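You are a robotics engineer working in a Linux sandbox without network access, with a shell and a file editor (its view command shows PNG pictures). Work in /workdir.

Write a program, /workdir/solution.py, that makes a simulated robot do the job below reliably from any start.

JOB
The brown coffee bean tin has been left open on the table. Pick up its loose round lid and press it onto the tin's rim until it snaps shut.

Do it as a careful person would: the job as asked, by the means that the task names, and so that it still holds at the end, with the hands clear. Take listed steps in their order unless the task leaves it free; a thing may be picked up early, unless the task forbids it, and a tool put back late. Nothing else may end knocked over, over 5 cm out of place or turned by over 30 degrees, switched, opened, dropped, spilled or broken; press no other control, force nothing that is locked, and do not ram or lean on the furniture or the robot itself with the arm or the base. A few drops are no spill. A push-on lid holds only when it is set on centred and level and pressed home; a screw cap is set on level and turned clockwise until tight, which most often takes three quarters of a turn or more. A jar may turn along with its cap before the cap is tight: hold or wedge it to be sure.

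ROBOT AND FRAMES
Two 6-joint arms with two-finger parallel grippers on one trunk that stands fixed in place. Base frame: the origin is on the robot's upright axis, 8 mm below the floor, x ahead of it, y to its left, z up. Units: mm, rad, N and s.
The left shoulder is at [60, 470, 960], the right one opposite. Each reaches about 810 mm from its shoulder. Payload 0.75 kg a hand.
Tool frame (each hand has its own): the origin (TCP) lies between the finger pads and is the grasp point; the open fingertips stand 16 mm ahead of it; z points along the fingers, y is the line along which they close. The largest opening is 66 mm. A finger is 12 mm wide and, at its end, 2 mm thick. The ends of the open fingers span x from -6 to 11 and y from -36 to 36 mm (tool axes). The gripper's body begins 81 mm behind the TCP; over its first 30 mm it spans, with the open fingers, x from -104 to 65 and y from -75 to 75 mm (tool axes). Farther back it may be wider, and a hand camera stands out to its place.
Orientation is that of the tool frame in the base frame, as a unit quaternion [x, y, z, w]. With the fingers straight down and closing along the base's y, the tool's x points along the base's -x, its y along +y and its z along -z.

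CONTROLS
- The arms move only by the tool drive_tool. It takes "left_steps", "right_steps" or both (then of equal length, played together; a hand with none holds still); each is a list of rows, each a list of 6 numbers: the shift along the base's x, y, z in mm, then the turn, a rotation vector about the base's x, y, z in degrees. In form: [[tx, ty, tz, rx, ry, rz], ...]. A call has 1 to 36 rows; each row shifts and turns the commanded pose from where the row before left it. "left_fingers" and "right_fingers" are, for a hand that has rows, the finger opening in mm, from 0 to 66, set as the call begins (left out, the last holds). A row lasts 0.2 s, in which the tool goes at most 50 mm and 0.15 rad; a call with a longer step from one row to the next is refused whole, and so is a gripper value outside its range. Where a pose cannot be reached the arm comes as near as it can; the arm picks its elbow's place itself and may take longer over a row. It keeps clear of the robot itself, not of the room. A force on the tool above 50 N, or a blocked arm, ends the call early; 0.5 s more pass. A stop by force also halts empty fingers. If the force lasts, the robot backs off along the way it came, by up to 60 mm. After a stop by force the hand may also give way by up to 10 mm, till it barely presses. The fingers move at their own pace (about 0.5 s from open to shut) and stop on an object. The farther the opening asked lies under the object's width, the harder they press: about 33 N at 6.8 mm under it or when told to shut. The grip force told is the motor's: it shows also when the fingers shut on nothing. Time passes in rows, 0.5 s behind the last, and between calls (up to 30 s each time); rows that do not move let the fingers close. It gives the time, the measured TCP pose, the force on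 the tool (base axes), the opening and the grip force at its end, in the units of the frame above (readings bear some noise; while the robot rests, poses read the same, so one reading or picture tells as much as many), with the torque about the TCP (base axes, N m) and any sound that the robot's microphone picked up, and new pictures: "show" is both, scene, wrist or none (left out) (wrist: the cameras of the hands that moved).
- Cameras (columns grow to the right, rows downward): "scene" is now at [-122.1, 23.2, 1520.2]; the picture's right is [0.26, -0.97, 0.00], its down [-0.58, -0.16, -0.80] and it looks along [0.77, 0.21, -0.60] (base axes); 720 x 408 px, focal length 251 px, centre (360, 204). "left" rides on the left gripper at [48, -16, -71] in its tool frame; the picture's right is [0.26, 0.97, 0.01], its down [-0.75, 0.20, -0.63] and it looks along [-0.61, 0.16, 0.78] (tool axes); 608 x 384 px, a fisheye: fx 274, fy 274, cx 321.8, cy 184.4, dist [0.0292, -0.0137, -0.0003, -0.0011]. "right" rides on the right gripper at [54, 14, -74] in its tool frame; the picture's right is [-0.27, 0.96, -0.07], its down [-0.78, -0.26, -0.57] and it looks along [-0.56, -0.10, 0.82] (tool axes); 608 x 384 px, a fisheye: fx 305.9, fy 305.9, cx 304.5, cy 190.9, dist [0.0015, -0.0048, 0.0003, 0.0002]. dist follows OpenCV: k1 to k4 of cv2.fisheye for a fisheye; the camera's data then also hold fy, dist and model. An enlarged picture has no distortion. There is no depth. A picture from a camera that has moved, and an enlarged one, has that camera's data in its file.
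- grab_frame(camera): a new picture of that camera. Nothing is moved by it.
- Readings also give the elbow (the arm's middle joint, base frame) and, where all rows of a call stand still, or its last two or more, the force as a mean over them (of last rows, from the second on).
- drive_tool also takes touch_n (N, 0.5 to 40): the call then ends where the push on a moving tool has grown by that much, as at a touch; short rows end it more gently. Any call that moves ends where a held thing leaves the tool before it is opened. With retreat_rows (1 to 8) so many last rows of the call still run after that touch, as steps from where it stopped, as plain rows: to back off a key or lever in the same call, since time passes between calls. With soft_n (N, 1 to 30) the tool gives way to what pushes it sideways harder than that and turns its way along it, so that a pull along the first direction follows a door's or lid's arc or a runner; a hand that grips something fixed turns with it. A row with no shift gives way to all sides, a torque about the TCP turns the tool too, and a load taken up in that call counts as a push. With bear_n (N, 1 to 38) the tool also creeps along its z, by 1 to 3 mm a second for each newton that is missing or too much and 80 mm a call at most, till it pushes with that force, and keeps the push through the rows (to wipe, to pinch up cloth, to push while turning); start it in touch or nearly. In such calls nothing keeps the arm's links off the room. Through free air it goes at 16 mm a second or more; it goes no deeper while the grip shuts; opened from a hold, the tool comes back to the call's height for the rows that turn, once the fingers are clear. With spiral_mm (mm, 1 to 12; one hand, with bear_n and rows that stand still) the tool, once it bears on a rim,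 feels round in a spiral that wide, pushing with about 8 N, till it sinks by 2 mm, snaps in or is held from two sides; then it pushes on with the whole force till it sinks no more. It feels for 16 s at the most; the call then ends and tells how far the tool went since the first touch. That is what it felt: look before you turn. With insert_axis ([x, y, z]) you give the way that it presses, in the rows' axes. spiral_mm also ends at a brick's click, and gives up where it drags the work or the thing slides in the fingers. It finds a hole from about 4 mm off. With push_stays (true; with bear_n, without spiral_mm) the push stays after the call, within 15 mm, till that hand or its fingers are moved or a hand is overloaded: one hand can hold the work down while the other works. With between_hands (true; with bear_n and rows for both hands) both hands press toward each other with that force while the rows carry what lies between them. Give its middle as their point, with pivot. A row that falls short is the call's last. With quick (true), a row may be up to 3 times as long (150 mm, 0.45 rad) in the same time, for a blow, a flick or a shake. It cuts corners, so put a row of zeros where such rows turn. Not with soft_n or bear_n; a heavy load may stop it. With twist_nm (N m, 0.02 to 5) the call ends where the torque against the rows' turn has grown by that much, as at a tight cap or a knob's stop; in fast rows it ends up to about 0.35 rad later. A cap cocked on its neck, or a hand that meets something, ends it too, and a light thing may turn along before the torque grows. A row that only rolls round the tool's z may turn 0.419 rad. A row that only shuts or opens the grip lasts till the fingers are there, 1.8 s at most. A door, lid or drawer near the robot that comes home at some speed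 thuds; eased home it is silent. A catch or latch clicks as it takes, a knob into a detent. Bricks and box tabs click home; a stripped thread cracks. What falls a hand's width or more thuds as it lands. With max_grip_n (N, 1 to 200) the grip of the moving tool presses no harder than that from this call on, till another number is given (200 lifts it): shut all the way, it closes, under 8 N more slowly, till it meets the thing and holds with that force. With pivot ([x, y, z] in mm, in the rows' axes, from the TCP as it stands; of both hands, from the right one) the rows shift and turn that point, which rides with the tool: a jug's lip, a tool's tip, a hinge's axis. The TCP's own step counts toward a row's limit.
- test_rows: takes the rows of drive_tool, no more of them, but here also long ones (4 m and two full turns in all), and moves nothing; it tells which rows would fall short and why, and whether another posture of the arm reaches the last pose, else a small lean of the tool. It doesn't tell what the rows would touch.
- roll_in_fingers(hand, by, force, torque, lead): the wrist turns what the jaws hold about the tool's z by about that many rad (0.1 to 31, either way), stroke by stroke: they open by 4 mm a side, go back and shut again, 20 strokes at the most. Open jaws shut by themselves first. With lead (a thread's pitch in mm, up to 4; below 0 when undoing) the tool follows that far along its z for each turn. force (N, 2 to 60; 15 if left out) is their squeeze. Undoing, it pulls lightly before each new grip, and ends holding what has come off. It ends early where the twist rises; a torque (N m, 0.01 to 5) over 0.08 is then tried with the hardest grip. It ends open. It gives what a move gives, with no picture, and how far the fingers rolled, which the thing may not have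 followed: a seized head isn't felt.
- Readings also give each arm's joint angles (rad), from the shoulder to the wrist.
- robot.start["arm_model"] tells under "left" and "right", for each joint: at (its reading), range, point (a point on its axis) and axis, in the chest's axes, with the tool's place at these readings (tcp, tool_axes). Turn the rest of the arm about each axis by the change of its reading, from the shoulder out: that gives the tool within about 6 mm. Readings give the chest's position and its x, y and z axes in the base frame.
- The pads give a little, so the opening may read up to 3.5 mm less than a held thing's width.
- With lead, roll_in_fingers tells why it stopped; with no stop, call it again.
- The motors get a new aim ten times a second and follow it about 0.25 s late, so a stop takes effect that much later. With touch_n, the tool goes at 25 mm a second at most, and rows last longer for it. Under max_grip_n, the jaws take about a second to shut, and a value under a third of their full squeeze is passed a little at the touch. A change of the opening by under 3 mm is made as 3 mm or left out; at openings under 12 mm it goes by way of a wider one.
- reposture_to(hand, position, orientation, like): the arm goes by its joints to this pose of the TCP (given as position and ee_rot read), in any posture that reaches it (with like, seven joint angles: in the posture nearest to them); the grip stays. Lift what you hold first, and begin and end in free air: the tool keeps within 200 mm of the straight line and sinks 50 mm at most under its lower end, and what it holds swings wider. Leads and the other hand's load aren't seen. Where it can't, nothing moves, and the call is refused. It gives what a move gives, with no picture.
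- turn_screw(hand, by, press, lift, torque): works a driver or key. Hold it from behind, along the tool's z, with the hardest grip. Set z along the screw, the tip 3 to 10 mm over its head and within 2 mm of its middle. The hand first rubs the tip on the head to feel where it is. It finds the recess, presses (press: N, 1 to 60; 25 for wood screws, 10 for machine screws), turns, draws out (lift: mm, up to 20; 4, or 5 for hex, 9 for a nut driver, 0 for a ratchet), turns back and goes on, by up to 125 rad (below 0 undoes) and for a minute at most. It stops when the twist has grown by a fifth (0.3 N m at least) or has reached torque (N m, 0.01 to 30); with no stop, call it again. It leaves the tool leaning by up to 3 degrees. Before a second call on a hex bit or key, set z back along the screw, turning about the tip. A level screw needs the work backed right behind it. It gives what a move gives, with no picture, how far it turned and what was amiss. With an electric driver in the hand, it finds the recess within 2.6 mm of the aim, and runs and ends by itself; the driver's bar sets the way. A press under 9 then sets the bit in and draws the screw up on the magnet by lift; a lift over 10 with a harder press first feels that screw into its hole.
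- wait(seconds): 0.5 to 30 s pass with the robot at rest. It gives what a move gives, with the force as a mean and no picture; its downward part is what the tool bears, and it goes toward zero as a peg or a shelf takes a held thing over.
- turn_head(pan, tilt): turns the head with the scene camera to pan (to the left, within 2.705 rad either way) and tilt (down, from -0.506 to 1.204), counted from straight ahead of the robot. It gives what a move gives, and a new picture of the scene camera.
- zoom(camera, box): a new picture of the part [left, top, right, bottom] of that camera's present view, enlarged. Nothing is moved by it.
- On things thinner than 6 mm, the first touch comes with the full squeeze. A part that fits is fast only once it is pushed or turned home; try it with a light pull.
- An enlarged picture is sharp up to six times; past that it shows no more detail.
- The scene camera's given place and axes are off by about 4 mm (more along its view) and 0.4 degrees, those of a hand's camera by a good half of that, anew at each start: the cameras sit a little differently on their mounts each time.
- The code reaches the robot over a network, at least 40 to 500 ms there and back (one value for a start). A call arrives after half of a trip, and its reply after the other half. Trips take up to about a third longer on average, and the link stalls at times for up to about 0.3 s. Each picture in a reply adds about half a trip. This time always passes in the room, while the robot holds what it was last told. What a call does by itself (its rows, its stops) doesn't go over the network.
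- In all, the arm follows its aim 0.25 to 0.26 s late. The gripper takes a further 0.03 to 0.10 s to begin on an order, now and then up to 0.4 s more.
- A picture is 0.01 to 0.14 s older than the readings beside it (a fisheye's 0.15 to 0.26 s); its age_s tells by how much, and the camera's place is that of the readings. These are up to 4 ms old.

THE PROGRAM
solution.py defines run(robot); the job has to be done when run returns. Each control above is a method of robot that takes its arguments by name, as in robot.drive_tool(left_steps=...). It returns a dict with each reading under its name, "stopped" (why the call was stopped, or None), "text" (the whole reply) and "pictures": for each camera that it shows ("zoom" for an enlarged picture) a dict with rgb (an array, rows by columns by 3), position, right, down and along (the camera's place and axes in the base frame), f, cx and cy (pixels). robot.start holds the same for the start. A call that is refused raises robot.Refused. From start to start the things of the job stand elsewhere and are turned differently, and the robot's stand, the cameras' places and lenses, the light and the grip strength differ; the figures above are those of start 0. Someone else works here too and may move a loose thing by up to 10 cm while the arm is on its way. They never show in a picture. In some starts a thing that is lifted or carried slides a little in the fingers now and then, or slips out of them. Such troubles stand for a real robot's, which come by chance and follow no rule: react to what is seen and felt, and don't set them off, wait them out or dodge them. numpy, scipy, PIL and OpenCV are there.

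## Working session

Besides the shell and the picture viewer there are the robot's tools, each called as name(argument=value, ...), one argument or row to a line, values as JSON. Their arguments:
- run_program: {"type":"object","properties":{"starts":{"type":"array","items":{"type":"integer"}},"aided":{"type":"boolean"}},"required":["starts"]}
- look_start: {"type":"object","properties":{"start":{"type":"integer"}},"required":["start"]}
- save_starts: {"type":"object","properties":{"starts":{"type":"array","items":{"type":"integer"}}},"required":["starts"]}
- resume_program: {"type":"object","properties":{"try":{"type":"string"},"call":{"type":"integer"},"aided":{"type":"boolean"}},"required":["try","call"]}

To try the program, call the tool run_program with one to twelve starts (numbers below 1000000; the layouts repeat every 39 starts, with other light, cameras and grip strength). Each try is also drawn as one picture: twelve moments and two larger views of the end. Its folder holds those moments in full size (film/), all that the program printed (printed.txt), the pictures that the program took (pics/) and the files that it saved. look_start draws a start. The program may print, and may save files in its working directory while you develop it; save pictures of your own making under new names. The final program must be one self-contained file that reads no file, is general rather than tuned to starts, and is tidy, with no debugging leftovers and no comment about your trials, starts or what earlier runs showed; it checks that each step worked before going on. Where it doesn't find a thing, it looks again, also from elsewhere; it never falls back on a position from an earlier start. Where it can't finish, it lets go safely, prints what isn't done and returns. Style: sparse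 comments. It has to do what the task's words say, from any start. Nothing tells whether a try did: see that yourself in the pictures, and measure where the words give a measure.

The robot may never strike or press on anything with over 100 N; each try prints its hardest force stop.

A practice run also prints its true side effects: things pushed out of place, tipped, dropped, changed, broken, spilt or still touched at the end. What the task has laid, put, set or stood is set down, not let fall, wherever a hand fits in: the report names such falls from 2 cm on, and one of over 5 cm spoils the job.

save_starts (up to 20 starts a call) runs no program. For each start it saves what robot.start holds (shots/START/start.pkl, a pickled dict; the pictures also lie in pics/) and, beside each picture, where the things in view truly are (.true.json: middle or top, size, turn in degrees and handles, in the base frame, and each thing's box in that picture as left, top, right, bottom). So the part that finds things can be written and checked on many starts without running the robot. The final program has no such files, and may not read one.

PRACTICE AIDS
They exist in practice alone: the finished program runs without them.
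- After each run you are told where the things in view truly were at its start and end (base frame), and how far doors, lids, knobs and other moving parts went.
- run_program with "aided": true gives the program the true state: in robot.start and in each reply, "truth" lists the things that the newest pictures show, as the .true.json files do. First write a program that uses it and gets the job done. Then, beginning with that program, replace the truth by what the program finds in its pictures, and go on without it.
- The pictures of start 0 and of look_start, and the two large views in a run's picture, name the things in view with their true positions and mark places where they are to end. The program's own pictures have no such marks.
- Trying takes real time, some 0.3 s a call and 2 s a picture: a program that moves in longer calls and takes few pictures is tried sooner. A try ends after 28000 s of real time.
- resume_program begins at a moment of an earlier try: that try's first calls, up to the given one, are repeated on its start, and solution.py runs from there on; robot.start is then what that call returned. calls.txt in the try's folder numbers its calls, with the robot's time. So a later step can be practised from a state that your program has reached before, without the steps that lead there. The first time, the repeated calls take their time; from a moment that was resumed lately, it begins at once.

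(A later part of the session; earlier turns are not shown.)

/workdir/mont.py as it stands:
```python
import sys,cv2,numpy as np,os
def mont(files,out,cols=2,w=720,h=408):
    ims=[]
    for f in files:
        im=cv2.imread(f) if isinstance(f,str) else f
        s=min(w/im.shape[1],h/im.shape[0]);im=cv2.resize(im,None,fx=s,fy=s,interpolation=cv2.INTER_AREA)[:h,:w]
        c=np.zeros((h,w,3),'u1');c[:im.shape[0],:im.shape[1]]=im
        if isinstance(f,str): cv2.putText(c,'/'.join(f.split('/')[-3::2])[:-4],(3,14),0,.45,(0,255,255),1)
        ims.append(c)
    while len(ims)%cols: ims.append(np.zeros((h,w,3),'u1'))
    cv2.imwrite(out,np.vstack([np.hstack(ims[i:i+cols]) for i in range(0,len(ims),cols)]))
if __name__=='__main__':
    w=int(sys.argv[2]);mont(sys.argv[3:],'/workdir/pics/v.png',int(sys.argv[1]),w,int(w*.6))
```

run_program(
  starts=[94001,94002,94003,94004,94005,94006,94007,94008,94009,94010,94011,94012],
)

```text
start 94001: the program ran to its end; ended at 182 s after 81 calls; force stops 0; side effects: none; picture: runs/086_start94001/film.png
truly, at the start (base frame, mm): kenya bean tin middle [542.0, -214.0, 781.0], turned -99.0 degrees; lid middle [482.0, 98.0, 729.0], turned -141.0 degrees; table wiping cloth middle [586.0, -404.0, 724.0], its own corners [[458.0, -310.0, 724.0], [489.0, -526.0, 724.0], [707.0, -496.0, 724.0], [676.0, -280.0, 724.0]], 100% lying open; lid middle [632.0, 231.0, 836.0], turned -35.0 degrees; brazil bean tin middle [632.0, 231.0, 781.0], turned -35.0 degrees
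truly, at the end (base frame, mm): kenya bean tin middle [547.0, -216.0, 781.0], turned -99.0 degrees; lid middle [547.0, -216.0, 836.0], turned 171.0 degrees
The lid has snapped shut on the tin.

start 94002: the program ran to its end; ended at 168 s after 85 calls; force stops 0; side effects: none; picture: runs/086_start94002/film.png
truly, at the start (base frame, mm): kenya bean tin middle [474.0, 45.0, 770.0], turned -125.0 degrees; table wiping cloth middle [307.0, -272.0, 713.0], its own corners [[292.0, -114.0, 713.0], [152.0, -281.0, 713.0], [320.0, -423.0, 713.0], [460.0, -256.0, 713.0]], 100% lying open; lid middle [596.0, 135.0, 718.0], turned -133.0 degrees; cutlery tub middle [739.0, -247.0, 751.0], turned -72.0 degrees; curry spoon middle [774.0, -236.0, 720.0], turned 108.0 degrees
truly, at the end (base frame, mm): kenya bean tin middle [478.0, 41.0, 770.0], turned -125.0 degrees; table wiping cloth middle [307.0, -272.0, 713.0], its own corners [[292.0, -114.0, 713.0], [152.0, -281.0, 713.0], [320.0, -423.0, 713.0], [460.0, -256.0, 713.0]], 100% lying open; lid middle [634.0, -464.0, 796.0], turned -121.0 degrees
The lid has snapped shut on the tin.

start 94003: the program ran to its end; ended at 155 s after 78 calls; force stops 0; side effects: none; picture: runs/086_start94003/film.png
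truly, at the start (base frame, mm): kenya bean tin middle [594.0, -124.0, 778.0], turned -101.0 degrees; lid middle [419.0, 139.0, 833.0], turned -21.0 degrees; brazil bean tin middle [419.0, 139.0, 778.0], turned -21.0 degrees; lid middle [477.0, -61.0, 726.0], turned 9.0 degrees
truly, at the end (base frame, mm): kenya bean tin middle [599.0, -114.0, 778.0], turned -101.0 degrees; lid middle [419.0, 139.0, 833.0], turned -21.0 degrees
The lid has snapped shut on the tin.

start 94004: the program ran to its end; ended at 145 s after 78 calls; force stops 0; side effects: none; picture: runs/086_start94004/film.png
truly, at the start (base frame, mm): kenya bean tin middle [606.0, -144.0, 774.0], turned 116.0 degrees; lid middle [536.0, 44.0, 722.0], turned -99.0 degrees; lid middle [616.0, 257.0, 830.0], turned -29.0 degrees; table wiping cloth middle [667.0, -438.0, 717.0], its own corners [[535.0, -349.0, 717.0], [575.0, -563.0, 717.0], [791.0, -524.0, 717.0], [752.0, -310.0, 717.0]], 100% lying open; brazil bean tin middle [616.0, 257.0, 774.0], turned -29.0 degrees
truly, at the end (base frame, mm): kenya bean tin middle [617.0, -140.0, 774.0], turned 115.0 degrees
The lid has snapped shut on the tin.

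start 94005: the program ran to its end; ended at 215 s after 100 calls; force stops 0; side effects: none; picture: runs/086_start94005/film.png
truly, at the start (base frame, mm): kenya bean tin middle [455.0, 48.0, 780.0], turned 138.0 degrees; lid middle [557.0, 87.0, 728.0], turned -167.0 degrees; table wiping cloth middle [252.0, -316.0, 722.0], its own corners [[239.0, -157.0, 723.0], [96.0, -322.0, 723.0], [262.0, -467.0, 723.0], [405.0, -302.0, 723.0]], 100% lying open; lid middle [760.0, 155.0, 835.0], turned -92.0 degrees
truly, at the end (base frame, mm): kenya bean tin middle [456.0, 41.0, 780.0], turned 140.0 degrees; lid middle [557.0, -489.0, 806.0], turned -105.0 degrees; table wiping cloth middle [252.0, -316.0, 722.0], its own corners [[239.0, -157.0, 723.0], [96.0, -322.0, 723.0], [262.0, -467.0, 723.0], [405.0, -302.0, 723.0]], 100% lying open; onion jar middle [557.0, -489.0, 766.0], turned -105.0 degrees; spray bottle trigger middle [700.0, -593.0, 947.0], turned to -0.0 degrees (shut 0.0, open 20.0)
truly, parts that move: spray bottle trigger turns from 0 (shut) to 20 (open) degrees: -0 at the start, -0 to -0 on the way, -0 at the end
The lid has snapped shut on the tin.

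start 94006: the program ran to its end; ended at 179 s after 89 calls; force stops 0; side effects: none; picture: runs/086_start94006/film.png
truly, at the start (base frame, mm): kenya bean tin middle [582.0, -97.0, 784.0], turned -89.0 degrees; lid middle [461.0, 213.0, 839.0], turned -81.0 degrees; brazil bean tin middle [461.0, 213.0, 784.0], turned -81.0 degrees; lid middle [462.0, 16.0, 732.0], turned 3.0 degrees
truly, at the end (base frame, mm): kenya bean tin middle [562.0, 6.0, 784.0], turned -89.0 degrees; lid middle [461.0, 213.0, 839.0], turned -81.0 degrees; brazil bean tin middle [461.0, 213.0, 784.0], turned -81.0 degrees
The lid has snapped shut on the tin.

start 94007: the program ran to its end; ended at 138 s after 75 calls; force stops 0; side effects: none; picture: runs/086_start94007/film.png
truly, at the start (base frame, mm): kenya bean tin middle [573.0, -174.0, 788.0], turned -21.0 degrees; lid middle [529.0, 69.0, 736.0], turned -134.0 degrees; lid middle [670.0, 162.0, 843.0], turned -90.0 degrees; brazil bean tin middle [670.0, 162.0, 788.0], turned -90.0 degrees
truly, at the end (base frame, mm): kenya bean tin middle [577.0, -171.0, 788.0], turned -21.0 degrees
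The lid has snapped shut on the tin.

start 94008: the program ran to its end; ended at 151 s after 77 calls; force stops 0; side effects: none; picture: runs/086_start94008/film.png
truly, at the start (base frame, mm): kenya bean tin middle [630.0, -111.0, 773.0], turned -37.0 degrees; lid middle [484.0, 75.0, 721.0], turned -39.0 degrees; lid middle [633.0, 218.0, 829.0], turned -119.0 degrees; brazil bean tin middle [633.0, 218.0, 773.0], turned -119.0 degrees
truly, at the end (base frame, mm): kenya bean tin middle [638.0, -113.0, 773.0], turned -32.0 degrees
The lid has snapped shut on the tin.

start 94009: the program ran to its end; ended at 196 s after 92 calls; force stops 0; side effects: none; picture: runs/086_start94009/film.png
truly, at the start (base frame, mm): kenya bean tin middle [599.0, -203.0, 769.0], turned 125.0 degrees; lid middle [497.0, 35.0, 717.0], turned -79.0 degrees; lid middle [684.0, 242.0, 825.0], turned -126.0 degrees; table wiping cloth middle [611.0, -455.0, 712.0], its own corners [[482.0, -362.0, 712.0], [515.0, -577.0, 712.0], [733.0, -545.0, 712.0], [700.0, -330.0, 712.0]], 100% lying open; brazil bean tin middle [684.0, 242.0, 769.0], turned -126.0 degrees
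truly, at the end (base frame, mm): kenya bean tin middle [605.0, -200.0, 769.0], turned 126.0 degrees
The lid has snapped shut on the tin.

start 94010: the program ran to its end; ended at 179 s after 90 calls; force stops 0; side effects: none; picture: runs/086_start94010/film.png
truly, at the start (base frame, mm): kenya bean tin middle [640.0, -204.0, 780.0], turned -175.0 degrees; lid middle [439.0, 152.0, 836.0], turned -71.0 degrees; brazil bean tin middle [439.0, 152.0, 780.0], turned -71.0 degrees; lid middle [533.0, -63.0, 728.0], turned 1.0 degrees
truly, at the end (base frame, mm): kenya bean tin middle [697.0, -236.0, 780.0], turned -176.0 degrees; lid middle [439.0, 152.0, 836.0], turned -71.0 degrees
The lid has snapped shut on the tin.

start 94011: the program ran to its end; ended at 170 s after 79 calls; force stops 0; side effects: none; picture: runs/086_start94011/film.png
truly, at the start (base frame, mm): kenya bean tin middle [692.0, -197.0, 781.0], turned 113.0 degrees; lid middle [544.0, 40.0, 729.0], turned -50.0 degrees; lid middle [694.0, 145.0, 837.0], turned -93.0 degrees; brazil bean tin middle [694.0, 145.0, 781.0], turned -93.0 degrees
truly, at the end (base frame, mm): kenya bean tin middle [699.0, -195.0, 781.0], turned 113.0 degrees
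The lid has snapped shut on the tin.

start 94012: the program ran to its end; ended at 146 s after 79 calls; force stops 0; side effects: none; picture: runs/086_start94012/film.png
truly, at the start (base frame, mm): kenya bean tin middle [554.0, -95.0, 781.0], turned -11.0 degrees; lid middle [467.0, 222.0, 837.0], turned -10.0 degrees; lid middle [420.0, 70.0, 729.0], turned -51.0 degrees; brazil bean tin middle [467.0, 222.0, 781.0], turned -10.0 degrees
truly, at the end (base frame, mm): kenya bean tin middle [601.0, -128.0, 781.0], turned -10.0 degrees; lid middle [467.0, 222.0, 837.0], turned -10.0 degrees; brazil bean tin middle [467.0, 222.0, 781.0], turned -10.0 degrees
The lid has snapped shut on the tin.
```

run_program(
  starts=[94013,94014,94015,94016,94017,94018,94019,94020,94021,94022,94023,94024],
)

```text
start 94013: the program ran to its end; ended at 154 s after 79 calls; force stops 0; side effects: none; picture: runs/087_start94013/film.png
truly, at the start (base frame, mm): kenya bean tin middle [568.0, -130.0, 774.0], turned 9.0 degrees; lid middle [485.0, -25.0, 722.0], turned -102.0 degrees; lid middle [642.0, 271.0, 830.0], turned -144.0 degrees; brazil bean tin middle [642.0, 271.0, 774.0], turned -144.0 degrees
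truly, at the end (base frame, mm): kenya bean tin middle [574.0, -126.0, 774.0], turned 9.0 degrees
The lid has snapped shut on the tin.

start 94014: the program ran to its end; ended at 224 s after 93 calls; force stops 0; side effects: none; picture: runs/087_start94014/film.png
truly, at the start (base frame, mm): kenya bean tin middle [591.0, -144.0, 774.0], turned -89.0 degrees; lid middle [535.0, 47.0, 722.0], turned -63.0 degrees
truly, at the end (base frame, mm): kenya bean tin middle [657.0, -151.0, 774.0], turned -88.0 degrees
The lid has snapped shut on the tin.

start 94015: the program ran to its end; ended at 251 s after 117 calls; force stops 0; side effects: none; picture: runs/087_start94015/film.png
truly, at the start (base frame, mm): kenya bean tin middle [544.0, -80.0, 777.0], turned 143.0 degrees; table wiping cloth middle [686.0, -442.0, 720.0], its own corners [[554.0, -354.0, 720.0], [596.0, -568.0, 720.0], [812.0, -527.0, 720.0], [770.0, -313.0, 720.0]], 100% lying open; lid middle [619.0, 270.0, 832.0], turned -32.0 degrees; lid middle [539.0, 49.0, 725.0], turned -59.0 degrees; brazil bean tin middle [619.0, 270.0, 777.0], turned -32.0 degrees
truly, at the end (base frame, mm): kenya bean tin middle [556.0, -68.0, 777.0], turned 142.0 degrees; lid middle [619.0, 270.0, 832.0], turned -32.0 degrees
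The lid has snapped shut on the tin.

start 94016: the program ran to its end; ended at 148 s after 77 calls; force stops 0; side effects: none; picture: runs/087_start94016/film.png
truly, at the start (base frame, mm): kenya bean tin middle [606.0, -142.0, 777.0], turned -158.0 degrees; lid middle [545.0, 31.0, 725.0], turned -121.0 degrees; lid middle [665.0, 149.0, 832.0], turned -40.0 degrees; brazil bean tin middle [665.0, 149.0, 777.0], turned -40.0 degrees
truly, at the end (base frame, mm): kenya bean tin middle [612.0, -140.0, 777.0], turned -158.0 degrees
The lid has snapped shut on the tin.

start 94017: the program ran to its end; ended at 174 s after 75 calls; force stops 0; side effects: none; picture: runs/087_start94017/film.png
truly, at the start (base frame, mm): kenya bean tin middle [589.0, -182.0, 787.0], turned -79.0 degrees; lid middle [499.0, 144.0, 735.0], turned -98.0 degrees; lid middle [644.0, 254.0, 843.0], turned -55.0 degrees; brazil bean tin middle [644.0, 254.0, 787.0], turned -55.0 degrees; table wiping cloth middle [651.0, -351.0, 730.0], its own corners [[515.0, -269.0, 730.0], [566.0, -481.0, 730.0], [780.0, -431.0, 730.0], [729.0, -219.0, 730.0]], 100% lying open
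truly, at the end (base frame, mm): kenya bean tin middle [601.0, -179.0, 787.0], turned -79.0 degrees
The lid has snapped shut on the tin.

start 94018: the program ran to its end; ended at 145 s after 77 calls; force stops 0; side effects: none; picture: runs/087_start94018/film.png
truly, at the start (base frame, mm): kenya bean tin middle [556.0, -102.0, 771.0], turned -138.0 degrees; lid middle [479.0, 134.0, 719.0], turned -82.0 degrees; table wiping cloth middle [609.0, -347.0, 713.0], its own corners [[477.0, -258.0, 714.0], [517.0, -472.0, 714.0], [734.0, -433.0, 714.0], [694.0, -219.0, 714.0]], 100% lying open; lid middle [606.0, 318.0, 826.0], turned -86.0 degrees; brazil bean tin middle [606.0, 318.0, 771.0], turned -86.0 degrees
truly, at the end (base frame, mm): kenya bean tin middle [561.0, -101.0, 771.0], turned -137.0 degrees; lid middle [606.0, 318.0, 826.0], turned -86.0 degrees
The lid has snapped shut on the tin.

start 94019: the program ran to its end; ended at 205 s after 83 calls; force stops 0; side effects: none; picture: runs/087_start94019/film.png
truly, at the start (base frame, mm): kenya bean tin middle [455.0, 7.0, 774.0], turned -166.0 degrees; table wiping cloth middle [198.0, -280.0, 717.0], its own corners [[192.0, -121.0, 717.0], [42.0, -279.0, 717.0], [201.0, -432.0, 717.0], [351.0, -274.0, 717.0]], 100% lying open; lid middle [515.0, 115.0, 722.0], turned -104.0 degrees; lid middle [495.0, -452.0, 800.0], turned -128.0 degrees; onion jar middle [495.0, -452.0, 760.0], turned -128.0 degrees
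truly, at the end (base frame, mm): kenya bean tin middle [456.0, 6.0, 774.0], turned -167.0 degrees; lid middle [495.0, -452.0, 800.0], turned -128.0 degrees; spray bottle trigger middle [631.0, -580.0, 942.0], turned to -0.0 degrees (shut 0.0, open 20.0); onion jar middle [495.0, -452.0, 760.0], turned -128.0 degrees; spray bottle middle [603.0, -604.0, 851.0], turned -140.0 degrees; table wiping cloth middle [198.0, -280.0, 717.0], its own corners [[192.0, -121.0, 717.0], [42.0, -279.0, 717.0], [201.0, -432.0, 717.0], [351.0, -274.0, 717.0]], 100% lying open; linen napkin middle [411.0, -661.0, 717.0], its own corners [[416.0, -470.0, 717.0], [227.0, -648.0, 717.0], [404.0, -842.0, 717.0], [594.0, -664.0, 717.0]], 100% lying open
truly, parts that move: spray bottle trigger turns from 0 (shut) to 20 (open) degrees: -0 at the start, -0 to -0 on the way, -0 at the end
The lid has snapped shut on the tin.

start 94020: the program ran to its end; ended at 159 s after 76 calls; force stops 0; side effects: none; picture: runs/087_start94020/film.png
truly, at the start (base frame, mm): kenya bean tin middle [570.0, -160.0, 783.0], turned 7.0 degrees; lid middle [516.0, 40.0, 731.0], turned -61.0 degrees; lid middle [678.0, 136.0, 838.0], turned -69.0 degrees; brazil bean tin middle [678.0, 136.0, 783.0], turned -69.0 degrees
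truly, at the end (base frame, mm): kenya bean tin middle [573.0, -161.0, 783.0], turned 6.0 degrees
The lid has snapped shut on the tin.

start 94021: the program ran to its end; ended at 160 s after 80 calls; force stops 0; side effects: none; picture: runs/087_start94021/film.png
truly, at the start (base frame, mm): kenya bean tin middle [662.0, -254.0, 771.0], turned 151.0 degrees; lid middle [526.0, -5.0, 719.0], turned -111.0 degrees; lid middle [668.0, 139.0, 826.0], turned -133.0 degrees; brazil bean tin middle [668.0, 139.0, 771.0], turned -133.0 degrees
truly, at the end (base frame, mm): kenya bean tin middle [667.0, -254.0, 771.0], turned 151.0 degrees
The lid has snapped shut on the tin.

start 94022: the program ran to its end; ended at 187 s after 96 calls; force stops 0; side effects: none; picture: runs/087_start94022/film.png
truly, at the start (base frame, mm): kenya bean tin middle [585.0, -226.0, 776.0], turned 154.0 degrees; lid middle [486.0, 48.0, 724.0], turned -115.0 degrees; table wiping cloth middle [604.0, -444.0, 719.0], its own corners [[476.0, -349.0, 719.0], [507.0, -565.0, 719.0], [724.0, -535.0, 719.0], [694.0, -319.0, 719.0]], 100% lying open
truly, at the end (base frame, mm): kenya bean tin middle [590.0, -224.0, 776.0], turned 153.0 degrees; lid middle [590.0, -224.0, 832.0], turned -136.0 degrees
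The lid has snapped shut on the tin.

start 94023: the program ran to its end; ended at 146 s after 78 calls; force stops 0; side effects: none; picture: runs/087_start94023/film.png
truly, at the start (base frame, mm): kenya bean tin middle [561.0, -96.0, 780.0], turned -121.0 degrees; lid middle [494.0, 18.0, 728.0], turned -66.0 degrees
truly, at the end (base frame, mm): kenya bean tin middle [568.0, -92.0, 780.0], turned -121.0 degrees
The lid has snapped shut on the tin.

start 94024: the program ran to its end; ended at 268 s after 111 calls; force stops 0; side effects: none; picture: runs/087_start94024/film.png
truly, at the start (base frame, mm): kenya bean tin middle [565.0, -109.0, 770.0], turned -59.0 degrees; lid middle [567.0, 39.0, 718.0], turned -75.0 degrees; lid middle [633.0, 263.0, 825.0], turned -126.0 degrees; brazil bean tin middle [633.0, 263.0, 770.0], turned -126.0 degrees
truly, at the end (base frame, mm): kenya bean tin middle [572.0, -105.0, 770.0], turned -58.0 degrees
The lid has snapped shut on the tin.
```

run_program(
  starts=[94025,94026,94027,94028,94029,94030,94031,94032,94033,94034,94035,94036],
)

```text
start 94025: the program ran to its end; ended at 147 s after 78 calls; force stops 0; side effects: none; picture: runs/088_start94025/film.png
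truly, at the start (base frame, mm): kenya bean tin middle [508.0, -103.0, 785.0], turned -178.0 degrees; lid middle [410.0, 216.0, 840.0], turned -88.0 degrees; brazil bean tin middle [410.0, 216.0, 785.0], turned -88.0 degrees; lid middle [385.0, 27.0, 733.0], turned -78.0 degrees; soy sauce bottle middle [651.0, 327.0, 791.0], turned -3.0 degrees
truly, at the end (base frame, mm): kenya bean tin middle [512.0, -95.0, 785.0], turned -178.0 degrees; lid middle [410.0, 216.0, 840.0], turned -88.0 degrees; brazil bean tin middle [410.0, 216.0, 785.0], turned -88.0 degrees; menu sheet middle [520.0, 551.0, 728.0], its own corners [[353.0, 479.0, 727.0], [532.0, 369.0, 727.0], [687.0, 623.0, 727.0], [508.0, 732.0, 727.0]], 100% lying open
The lid has snapped shut on the tin.

start 94026: the program ran to its end; ended at 174 s after 88 calls; force stops 0; side effects: none; picture: runs/088_start94026/film.png
truly, at the start (base frame, mm): kenya bean tin middle [426.0, 38.0, 786.0], turned -154.0 degrees; table wiping cloth middle [312.0, -197.0, 728.0], its own corners [[304.0, -39.0, 728.0], [156.0, -199.0, 728.0], [317.0, -349.0, 728.0], [465.0, -188.0, 728.0]], 100% lying open; lid middle [631.0, 214.0, 734.0], turned -137.0 degrees
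truly, at the end (base frame, mm): kenya bean tin middle [428.0, 33.0, 786.0], turned -154.0 degrees; lid middle [620.0, -371.0, 812.0], turned -98.0 degrees; linen napkin middle [532.0, -574.0, 728.0], its own corners [[534.0, -383.0, 728.0], [347.0, -565.0, 728.0], [528.0, -756.0, 728.0], [715.0, -574.0, 728.0]], 100% lying open
The lid has snapped shut on the tin.

start 94027: the program ran to its end; ended at 172 s after 85 calls; force stops 0; side effects: none; picture: runs/088_start94027/film.png
truly, at the start (base frame, mm): kenya bean tin middle [508.0, -73.0, 775.0], turned 29.0 degrees; lid middle [416.0, 222.0, 831.0], turned 11.0 degrees; brazil bean tin middle [416.0, 222.0, 775.0], turned 11.0 degrees; lid middle [425.0, 14.0, 723.0], turned 18.0 degrees
truly, at the end (base frame, mm): kenya bean tin middle [517.0, -64.0, 775.0], turned 29.0 degrees; lid middle [416.0, 222.0, 831.0], turned 11.0 degrees; brazil bean tin middle [416.0, 222.0, 775.0], turned 11.0 degrees; menu sheet middle [549.0, 541.0, 718.0], its own corners [[382.0, 471.0, 718.0], [560.0, 360.0, 718.0], [717.0, 612.0, 718.0], [539.0, 723.0, 718.0]], 100% lying open
The lid has snapped shut on the tin.

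start 94028: the program ran to its end; ended at 141 s after 76 calls; force stops 0; side effects: none; picture: runs/088_start94028/film.png
truly, at the start (base frame, mm): kenya bean tin middle [570.0, -148.0, 777.0], turned 28.0 degrees; lid middle [489.0, 36.0, 725.0], turned -128.0 degrees; lid middle [710.0, 264.0, 832.0], turned -82.0 degrees
truly, at the end (base frame, mm): kenya bean tin middle [577.0, -147.0, 777.0], turned 28.0 degrees
The lid has snapped shut on the tin.

start 94029: the program ran to its end; ended at 147 s after 79 calls; force stops 0; side effects: none; picture: runs/088_start94029/film.png
truly, at the start (base frame, mm): kenya bean tin middle [528.0, -124.0, 786.0], turned -10.0 degrees; lid middle [517.0, 74.0, 734.0], turned -26.0 degrees
truly, at the end (base frame, mm): kenya bean tin middle [537.0, -122.0, 786.0], turned -8.0 degrees
The lid has snapped shut on the tin.

start 94030: the program ran to its end; ended at 171 s after 77 calls; force stops 0; side effects: none; picture: runs/088_start94030/film.png
truly, at the start (base frame, mm): kenya bean tin middle [552.0, -267.0, 773.0], turned -158.0 degrees; lid middle [438.0, -21.0, 721.0], turned -136.0 degrees; lid middle [659.0, 193.0, 828.0], turned -72.0 degrees; table wiping cloth middle [556.0, -513.0, 716.0], its own corners [[428.0, -419.0, 716.0], [459.0, -634.0, 716.0], [677.0, -604.0, 716.0], [646.0, -388.0, 716.0]], 100% lying open; brazil bean tin middle [659.0, 193.0, 773.0], turned -72.0 degrees
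truly, at the end (base frame, mm): kenya bean tin middle [556.0, -268.0, 773.0], turned -156.0 degrees; lid middle [556.0, -268.0, 828.0], turned 177.0 degrees; table wiping cloth middle [556.0, -513.0, 716.0], its own corners [[428.0, -419.0, 716.0], [459.0, -634.0, 716.0], [677.0, -604.0, 716.0], [646.0, -388.0, 716.0]], 100% lying open
The lid has snapped shut on the tin.

start 94031: the program ran to its end; ended at 150 s after 80 calls; force stops 0; side effects: none; picture: runs/088_start94031/film.png
truly, at the start (base frame, mm): kenya bean tin middle [504.0, -212.0, 787.0], turned -99.0 degrees; lid middle [491.0, -17.0, 735.0], turned -79.0 degrees; lid middle [729.0, 161.0, 842.0], turned -108.0 degrees; table wiping cloth middle [531.0, -522.0, 730.0], its own corners [[418.0, -411.0, 730.0], [418.0, -629.0, 730.0], [638.0, -629.0, 730.0], [638.0, -411.0, 730.0]], 100% lying open
truly, at the end (base frame, mm): kenya bean tin middle [508.0, -209.0, 787.0], turned -97.0 degrees; lid middle [508.0, -209.0, 842.0], turned -70.0 degrees; table wiping cloth middle [531.0, -522.0, 730.0], its own corners [[418.0, -411.0, 730.0], [418.0, -629.0, 730.0], [638.0, -629.0, 730.0], [638.0, -411.0, 730.0]], 100% lying open
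The lid has snapped shut on the tin.

start 94032: the program ran to its end; ended at 168 s after 81 calls; force stops 0; side effects: none; picture: runs/088_start94032/film.png
truly, at the start (base frame, mm): kenya bean tin middle [474.0, -205.0, 778.0], turned -78.0 degrees; lid middle [502.0, -32.0, 726.0], turned -129.0 degrees; lid middle [669.0, 194.0, 833.0], turned -88.0 degrees; brazil bean tin middle [669.0, 194.0, 778.0], turned -88.0 degrees; table wiping cloth middle [540.0, -541.0, 720.0], its own corners [[425.0, -431.0, 721.0], [427.0, -648.0, 721.0], [647.0, -648.0, 721.0], [645.0, -430.0, 721.0]], 100% lying open
truly, at the end (base frame, mm): kenya bean tin middle [488.0, -203.0, 778.0], turned -75.0 degrees; lid middle [488.0, -203.0, 833.0], turned -97.0 degrees; table wiping cloth middle [540.0, -541.0, 720.0], its own corners [[425.0, -431.0, 721.0], [427.0, -648.0, 721.0], [647.0, -648.0, 721.0], [645.0, -430.0, 721.0]], 100% lying open
The lid has snapped shut on the tin.

start 94033: the program ran to its end; ended at 180 s after 82 calls; force stops 0; side effects: none; picture: runs/088_start94033/film.png
truly, at the start (base frame, mm): kenya bean tin middle [442.0, -218.0, 777.0], turned 72.0 degrees; lid middle [433.0, -19.0, 725.0], turned -92.0 degrees; table wiping cloth middle [554.0, -503.0, 720.0], its own corners [[425.0, -410.0, 720.0], [458.0, -626.0, 720.0], [676.0, -593.0, 720.0], [643.0, -378.0, 720.0]], 100% lying open
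truly, at the end (base frame, mm): kenya bean tin middle [450.0, -213.0, 777.0], turned 73.0 degrees; lid middle [450.0, -213.0, 832.0], turned -67.0 degrees; table wiping cloth middle [554.0, -503.0, 720.0], its own corners [[425.0, -410.0, 720.0], [458.0, -626.0, 720.0], [676.0, -593.0, 720.0], [643.0, -378.0, 720.0]], 100% lying open
The lid has snapped shut on the tin.

start 94034: the program ran to its end; ended at 154 s after 79 calls; force stops 0; side effects: none; picture: runs/088_start94034/film.png
truly, at the start (base frame, mm): kenya bean tin middle [558.0, -135.0, 776.0], turned 118.0 degrees; lid middle [430.0, 80.0, 724.0], turned -128.0 degrees
truly, at the end (base frame, mm): kenya bean tin middle [624.0, -120.0, 776.0], turned 119.0 degrees
The lid has snapped shut on the tin.

start 94035: the program ran to its end; ended at 168 s after 80 calls; force stops 0; side effects: none; picture: runs/088_start94035/film.png
truly, at the start (base frame, mm): kenya bean tin middle [567.0, -196.0, 780.0], turned -19.0 degrees; lid middle [444.0, 11.0, 728.0], turned -104.0 degrees; table wiping cloth middle [563.0, -499.0, 723.0], its own corners [[435.0, -405.0, 723.0], [467.0, -621.0, 723.0], [685.0, -590.0, 723.0], [653.0, -374.0, 723.0]], 100% lying open
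truly, at the end (base frame, mm): kenya bean tin middle [573.0, -195.0, 780.0], turned -19.0 degrees; table wiping cloth middle [563.0, -499.0, 723.0], its own corners [[435.0, -405.0, 723.0], [467.0, -621.0, 723.0], [685.0, -590.0, 723.0], [653.0, -374.0, 723.0]], 100% lying open
The lid has snapped shut on the tin.

start 94036: the program ran to its end; ended at 204 s after 96 calls; force stops 0; side effects: none; picture: runs/088_start94036/film.png
truly, at the start (base frame, mm): kenya bean tin middle [475.0, -265.0, 773.0], turned 50.0 degrees; lid middle [507.0, 35.0, 721.0], turned -57.0 degrees; table wiping cloth middle [596.0, -462.0, 715.0], its own corners [[473.0, -362.0, 715.0], [493.0, -579.0, 715.0], [712.0, -560.0, 715.0], [693.0, -343.0, 715.0]], 100% lying open; lid middle [671.0, 92.0, 828.0], turned -149.0 degrees; brazil bean tin middle [671.0, 92.0, 773.0], turned -149.0 degrees
truly, at the end (base frame, mm): kenya bean tin middle [484.0, -248.0, 773.0], turned 49.0 degrees; lid middle [484.0, -248.0, 828.0], turned -23.0 degrees
The lid has snapped shut on the tin.
```

run_program(
  starts=[94037,94038,94039],
)

```text
start 94037: the program ran to its end; ended at 159 s after 77 calls; force stops 0; side effects: none; picture: runs/089_start94037/film.png
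truly, at the start (base frame, mm): kenya bean tin middle [622.0, -239.0, 781.0], turned 82.0 degrees; table wiping cloth middle [666.0, -425.0, 724.0], its own corners [[531.0, -340.0, 724.0], [578.0, -553.0, 724.0], [793.0, -507.0, 724.0], [747.0, -294.0, 724.0]], 100% lying open; lid middle [526.0, 61.0, 729.0], turned -96.0 degrees
truly, at the end (base frame, mm): kenya bean tin middle [627.0, -236.0, 781.0], turned 81.0 degrees
The lid has snapped shut on the tin.

start 94038: the program ran to its end; ended at 141 s after 77 calls; force stops 0; side effects: none; picture: runs/089_start94038/film.png
truly, at the start (base frame, mm): kenya bean tin middle [650.0, -208.0, 785.0], turned 0.0 degrees; lid middle [512.0, 31.0, 733.0], turned -92.0 degrees; lid middle [690.0, 127.0, 840.0], turned -108.0 degrees; brazil bean tin middle [690.0, 127.0, 785.0], turned -108.0 degrees
truly, at the end (base frame, mm): kenya bean tin middle [656.0, -206.0, 785.0], turned 0.0 degrees
The lid has snapped shut on the tin.

start 94039: the program ran to its end; ended at 176 s after 77 calls; force stops 0; side effects: none; picture: runs/089_start94039/film.png
truly, at the start (base frame, mm): kenya bean tin middle [556.0, -215.0, 776.0], turned -33.0 degrees; lid middle [517.0, 34.0, 724.0], turned -93.0 degrees; lid middle [661.0, 206.0, 831.0], turned -30.0 degrees; table wiping cloth middle [646.0, -451.0, 718.0], its own corners [[515.0, -362.0, 719.0], [554.0, -576.0, 719.0], [771.0, -537.0, 719.0], [731.0, -323.0, 719.0]], 100% lying open; brazil bean tin middle [661.0, 206.0, 776.0], turned -30.0 degrees
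truly, at the end (base frame, mm): kenya bean tin middle [559.0, -214.0, 776.0], turned -33.0 degrees; lid middle [559.0, -214.0, 831.0], turned -99.0 degrees
The lid has snapped shut on the tin.
```

```bash
cd /workdir && python3 mont.py 7 270 $(for d in runs/08[6-9]_*; do ls $d/pics/*zoom*.png | tail -1; done) && cp pics/v.png pics/ends.png
cat > strip.py <<'E'
import sys,glob,numpy as np
from mont import mont
rows=[]
for s in sys.argv[2:]:
    d=glob.glob(f'runs/08[6-9]_start{s}')[0]
    f=sorted(glob.glob(d+'/pics/*_left.png')+glob.glob(d+'/pics/*_right.png'))[2:]
    rows+=f+[np.zeros((10,16,3),'u1')]*(-len(f)%9)
mont(rows,sys.argv[1],9,215,129)
E
python3 strip.py pics/long1.png 94005 94009 94014 94015 94022 94024; python3 strip.py pics/long2.png 94002 94006 94010 94026 94027 94036
for d in runs/08[6-9]_*; do echo -n "${d##*start}:$(grep -c reposture $d/calls.txt) "; done
```

```text
94001:2 94002:2 94003:2 94004:2 94005:2 94006:2 94007:2 94008:2 94009:2 94010:2 94011:2 94012:2 94013:2 94014:2 94015:3 94016:2 94017:2 94018:2 94019:2 94020:2 94021:2 94022:2 94023:2 94024:2 94025:2 94026:2 94027:2 94028:2 94029:2 94030:2 94031:2 94032:2 94033:2 94034:2 94035:2 94036:2 94037:2 94038:2 94039:2 
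```

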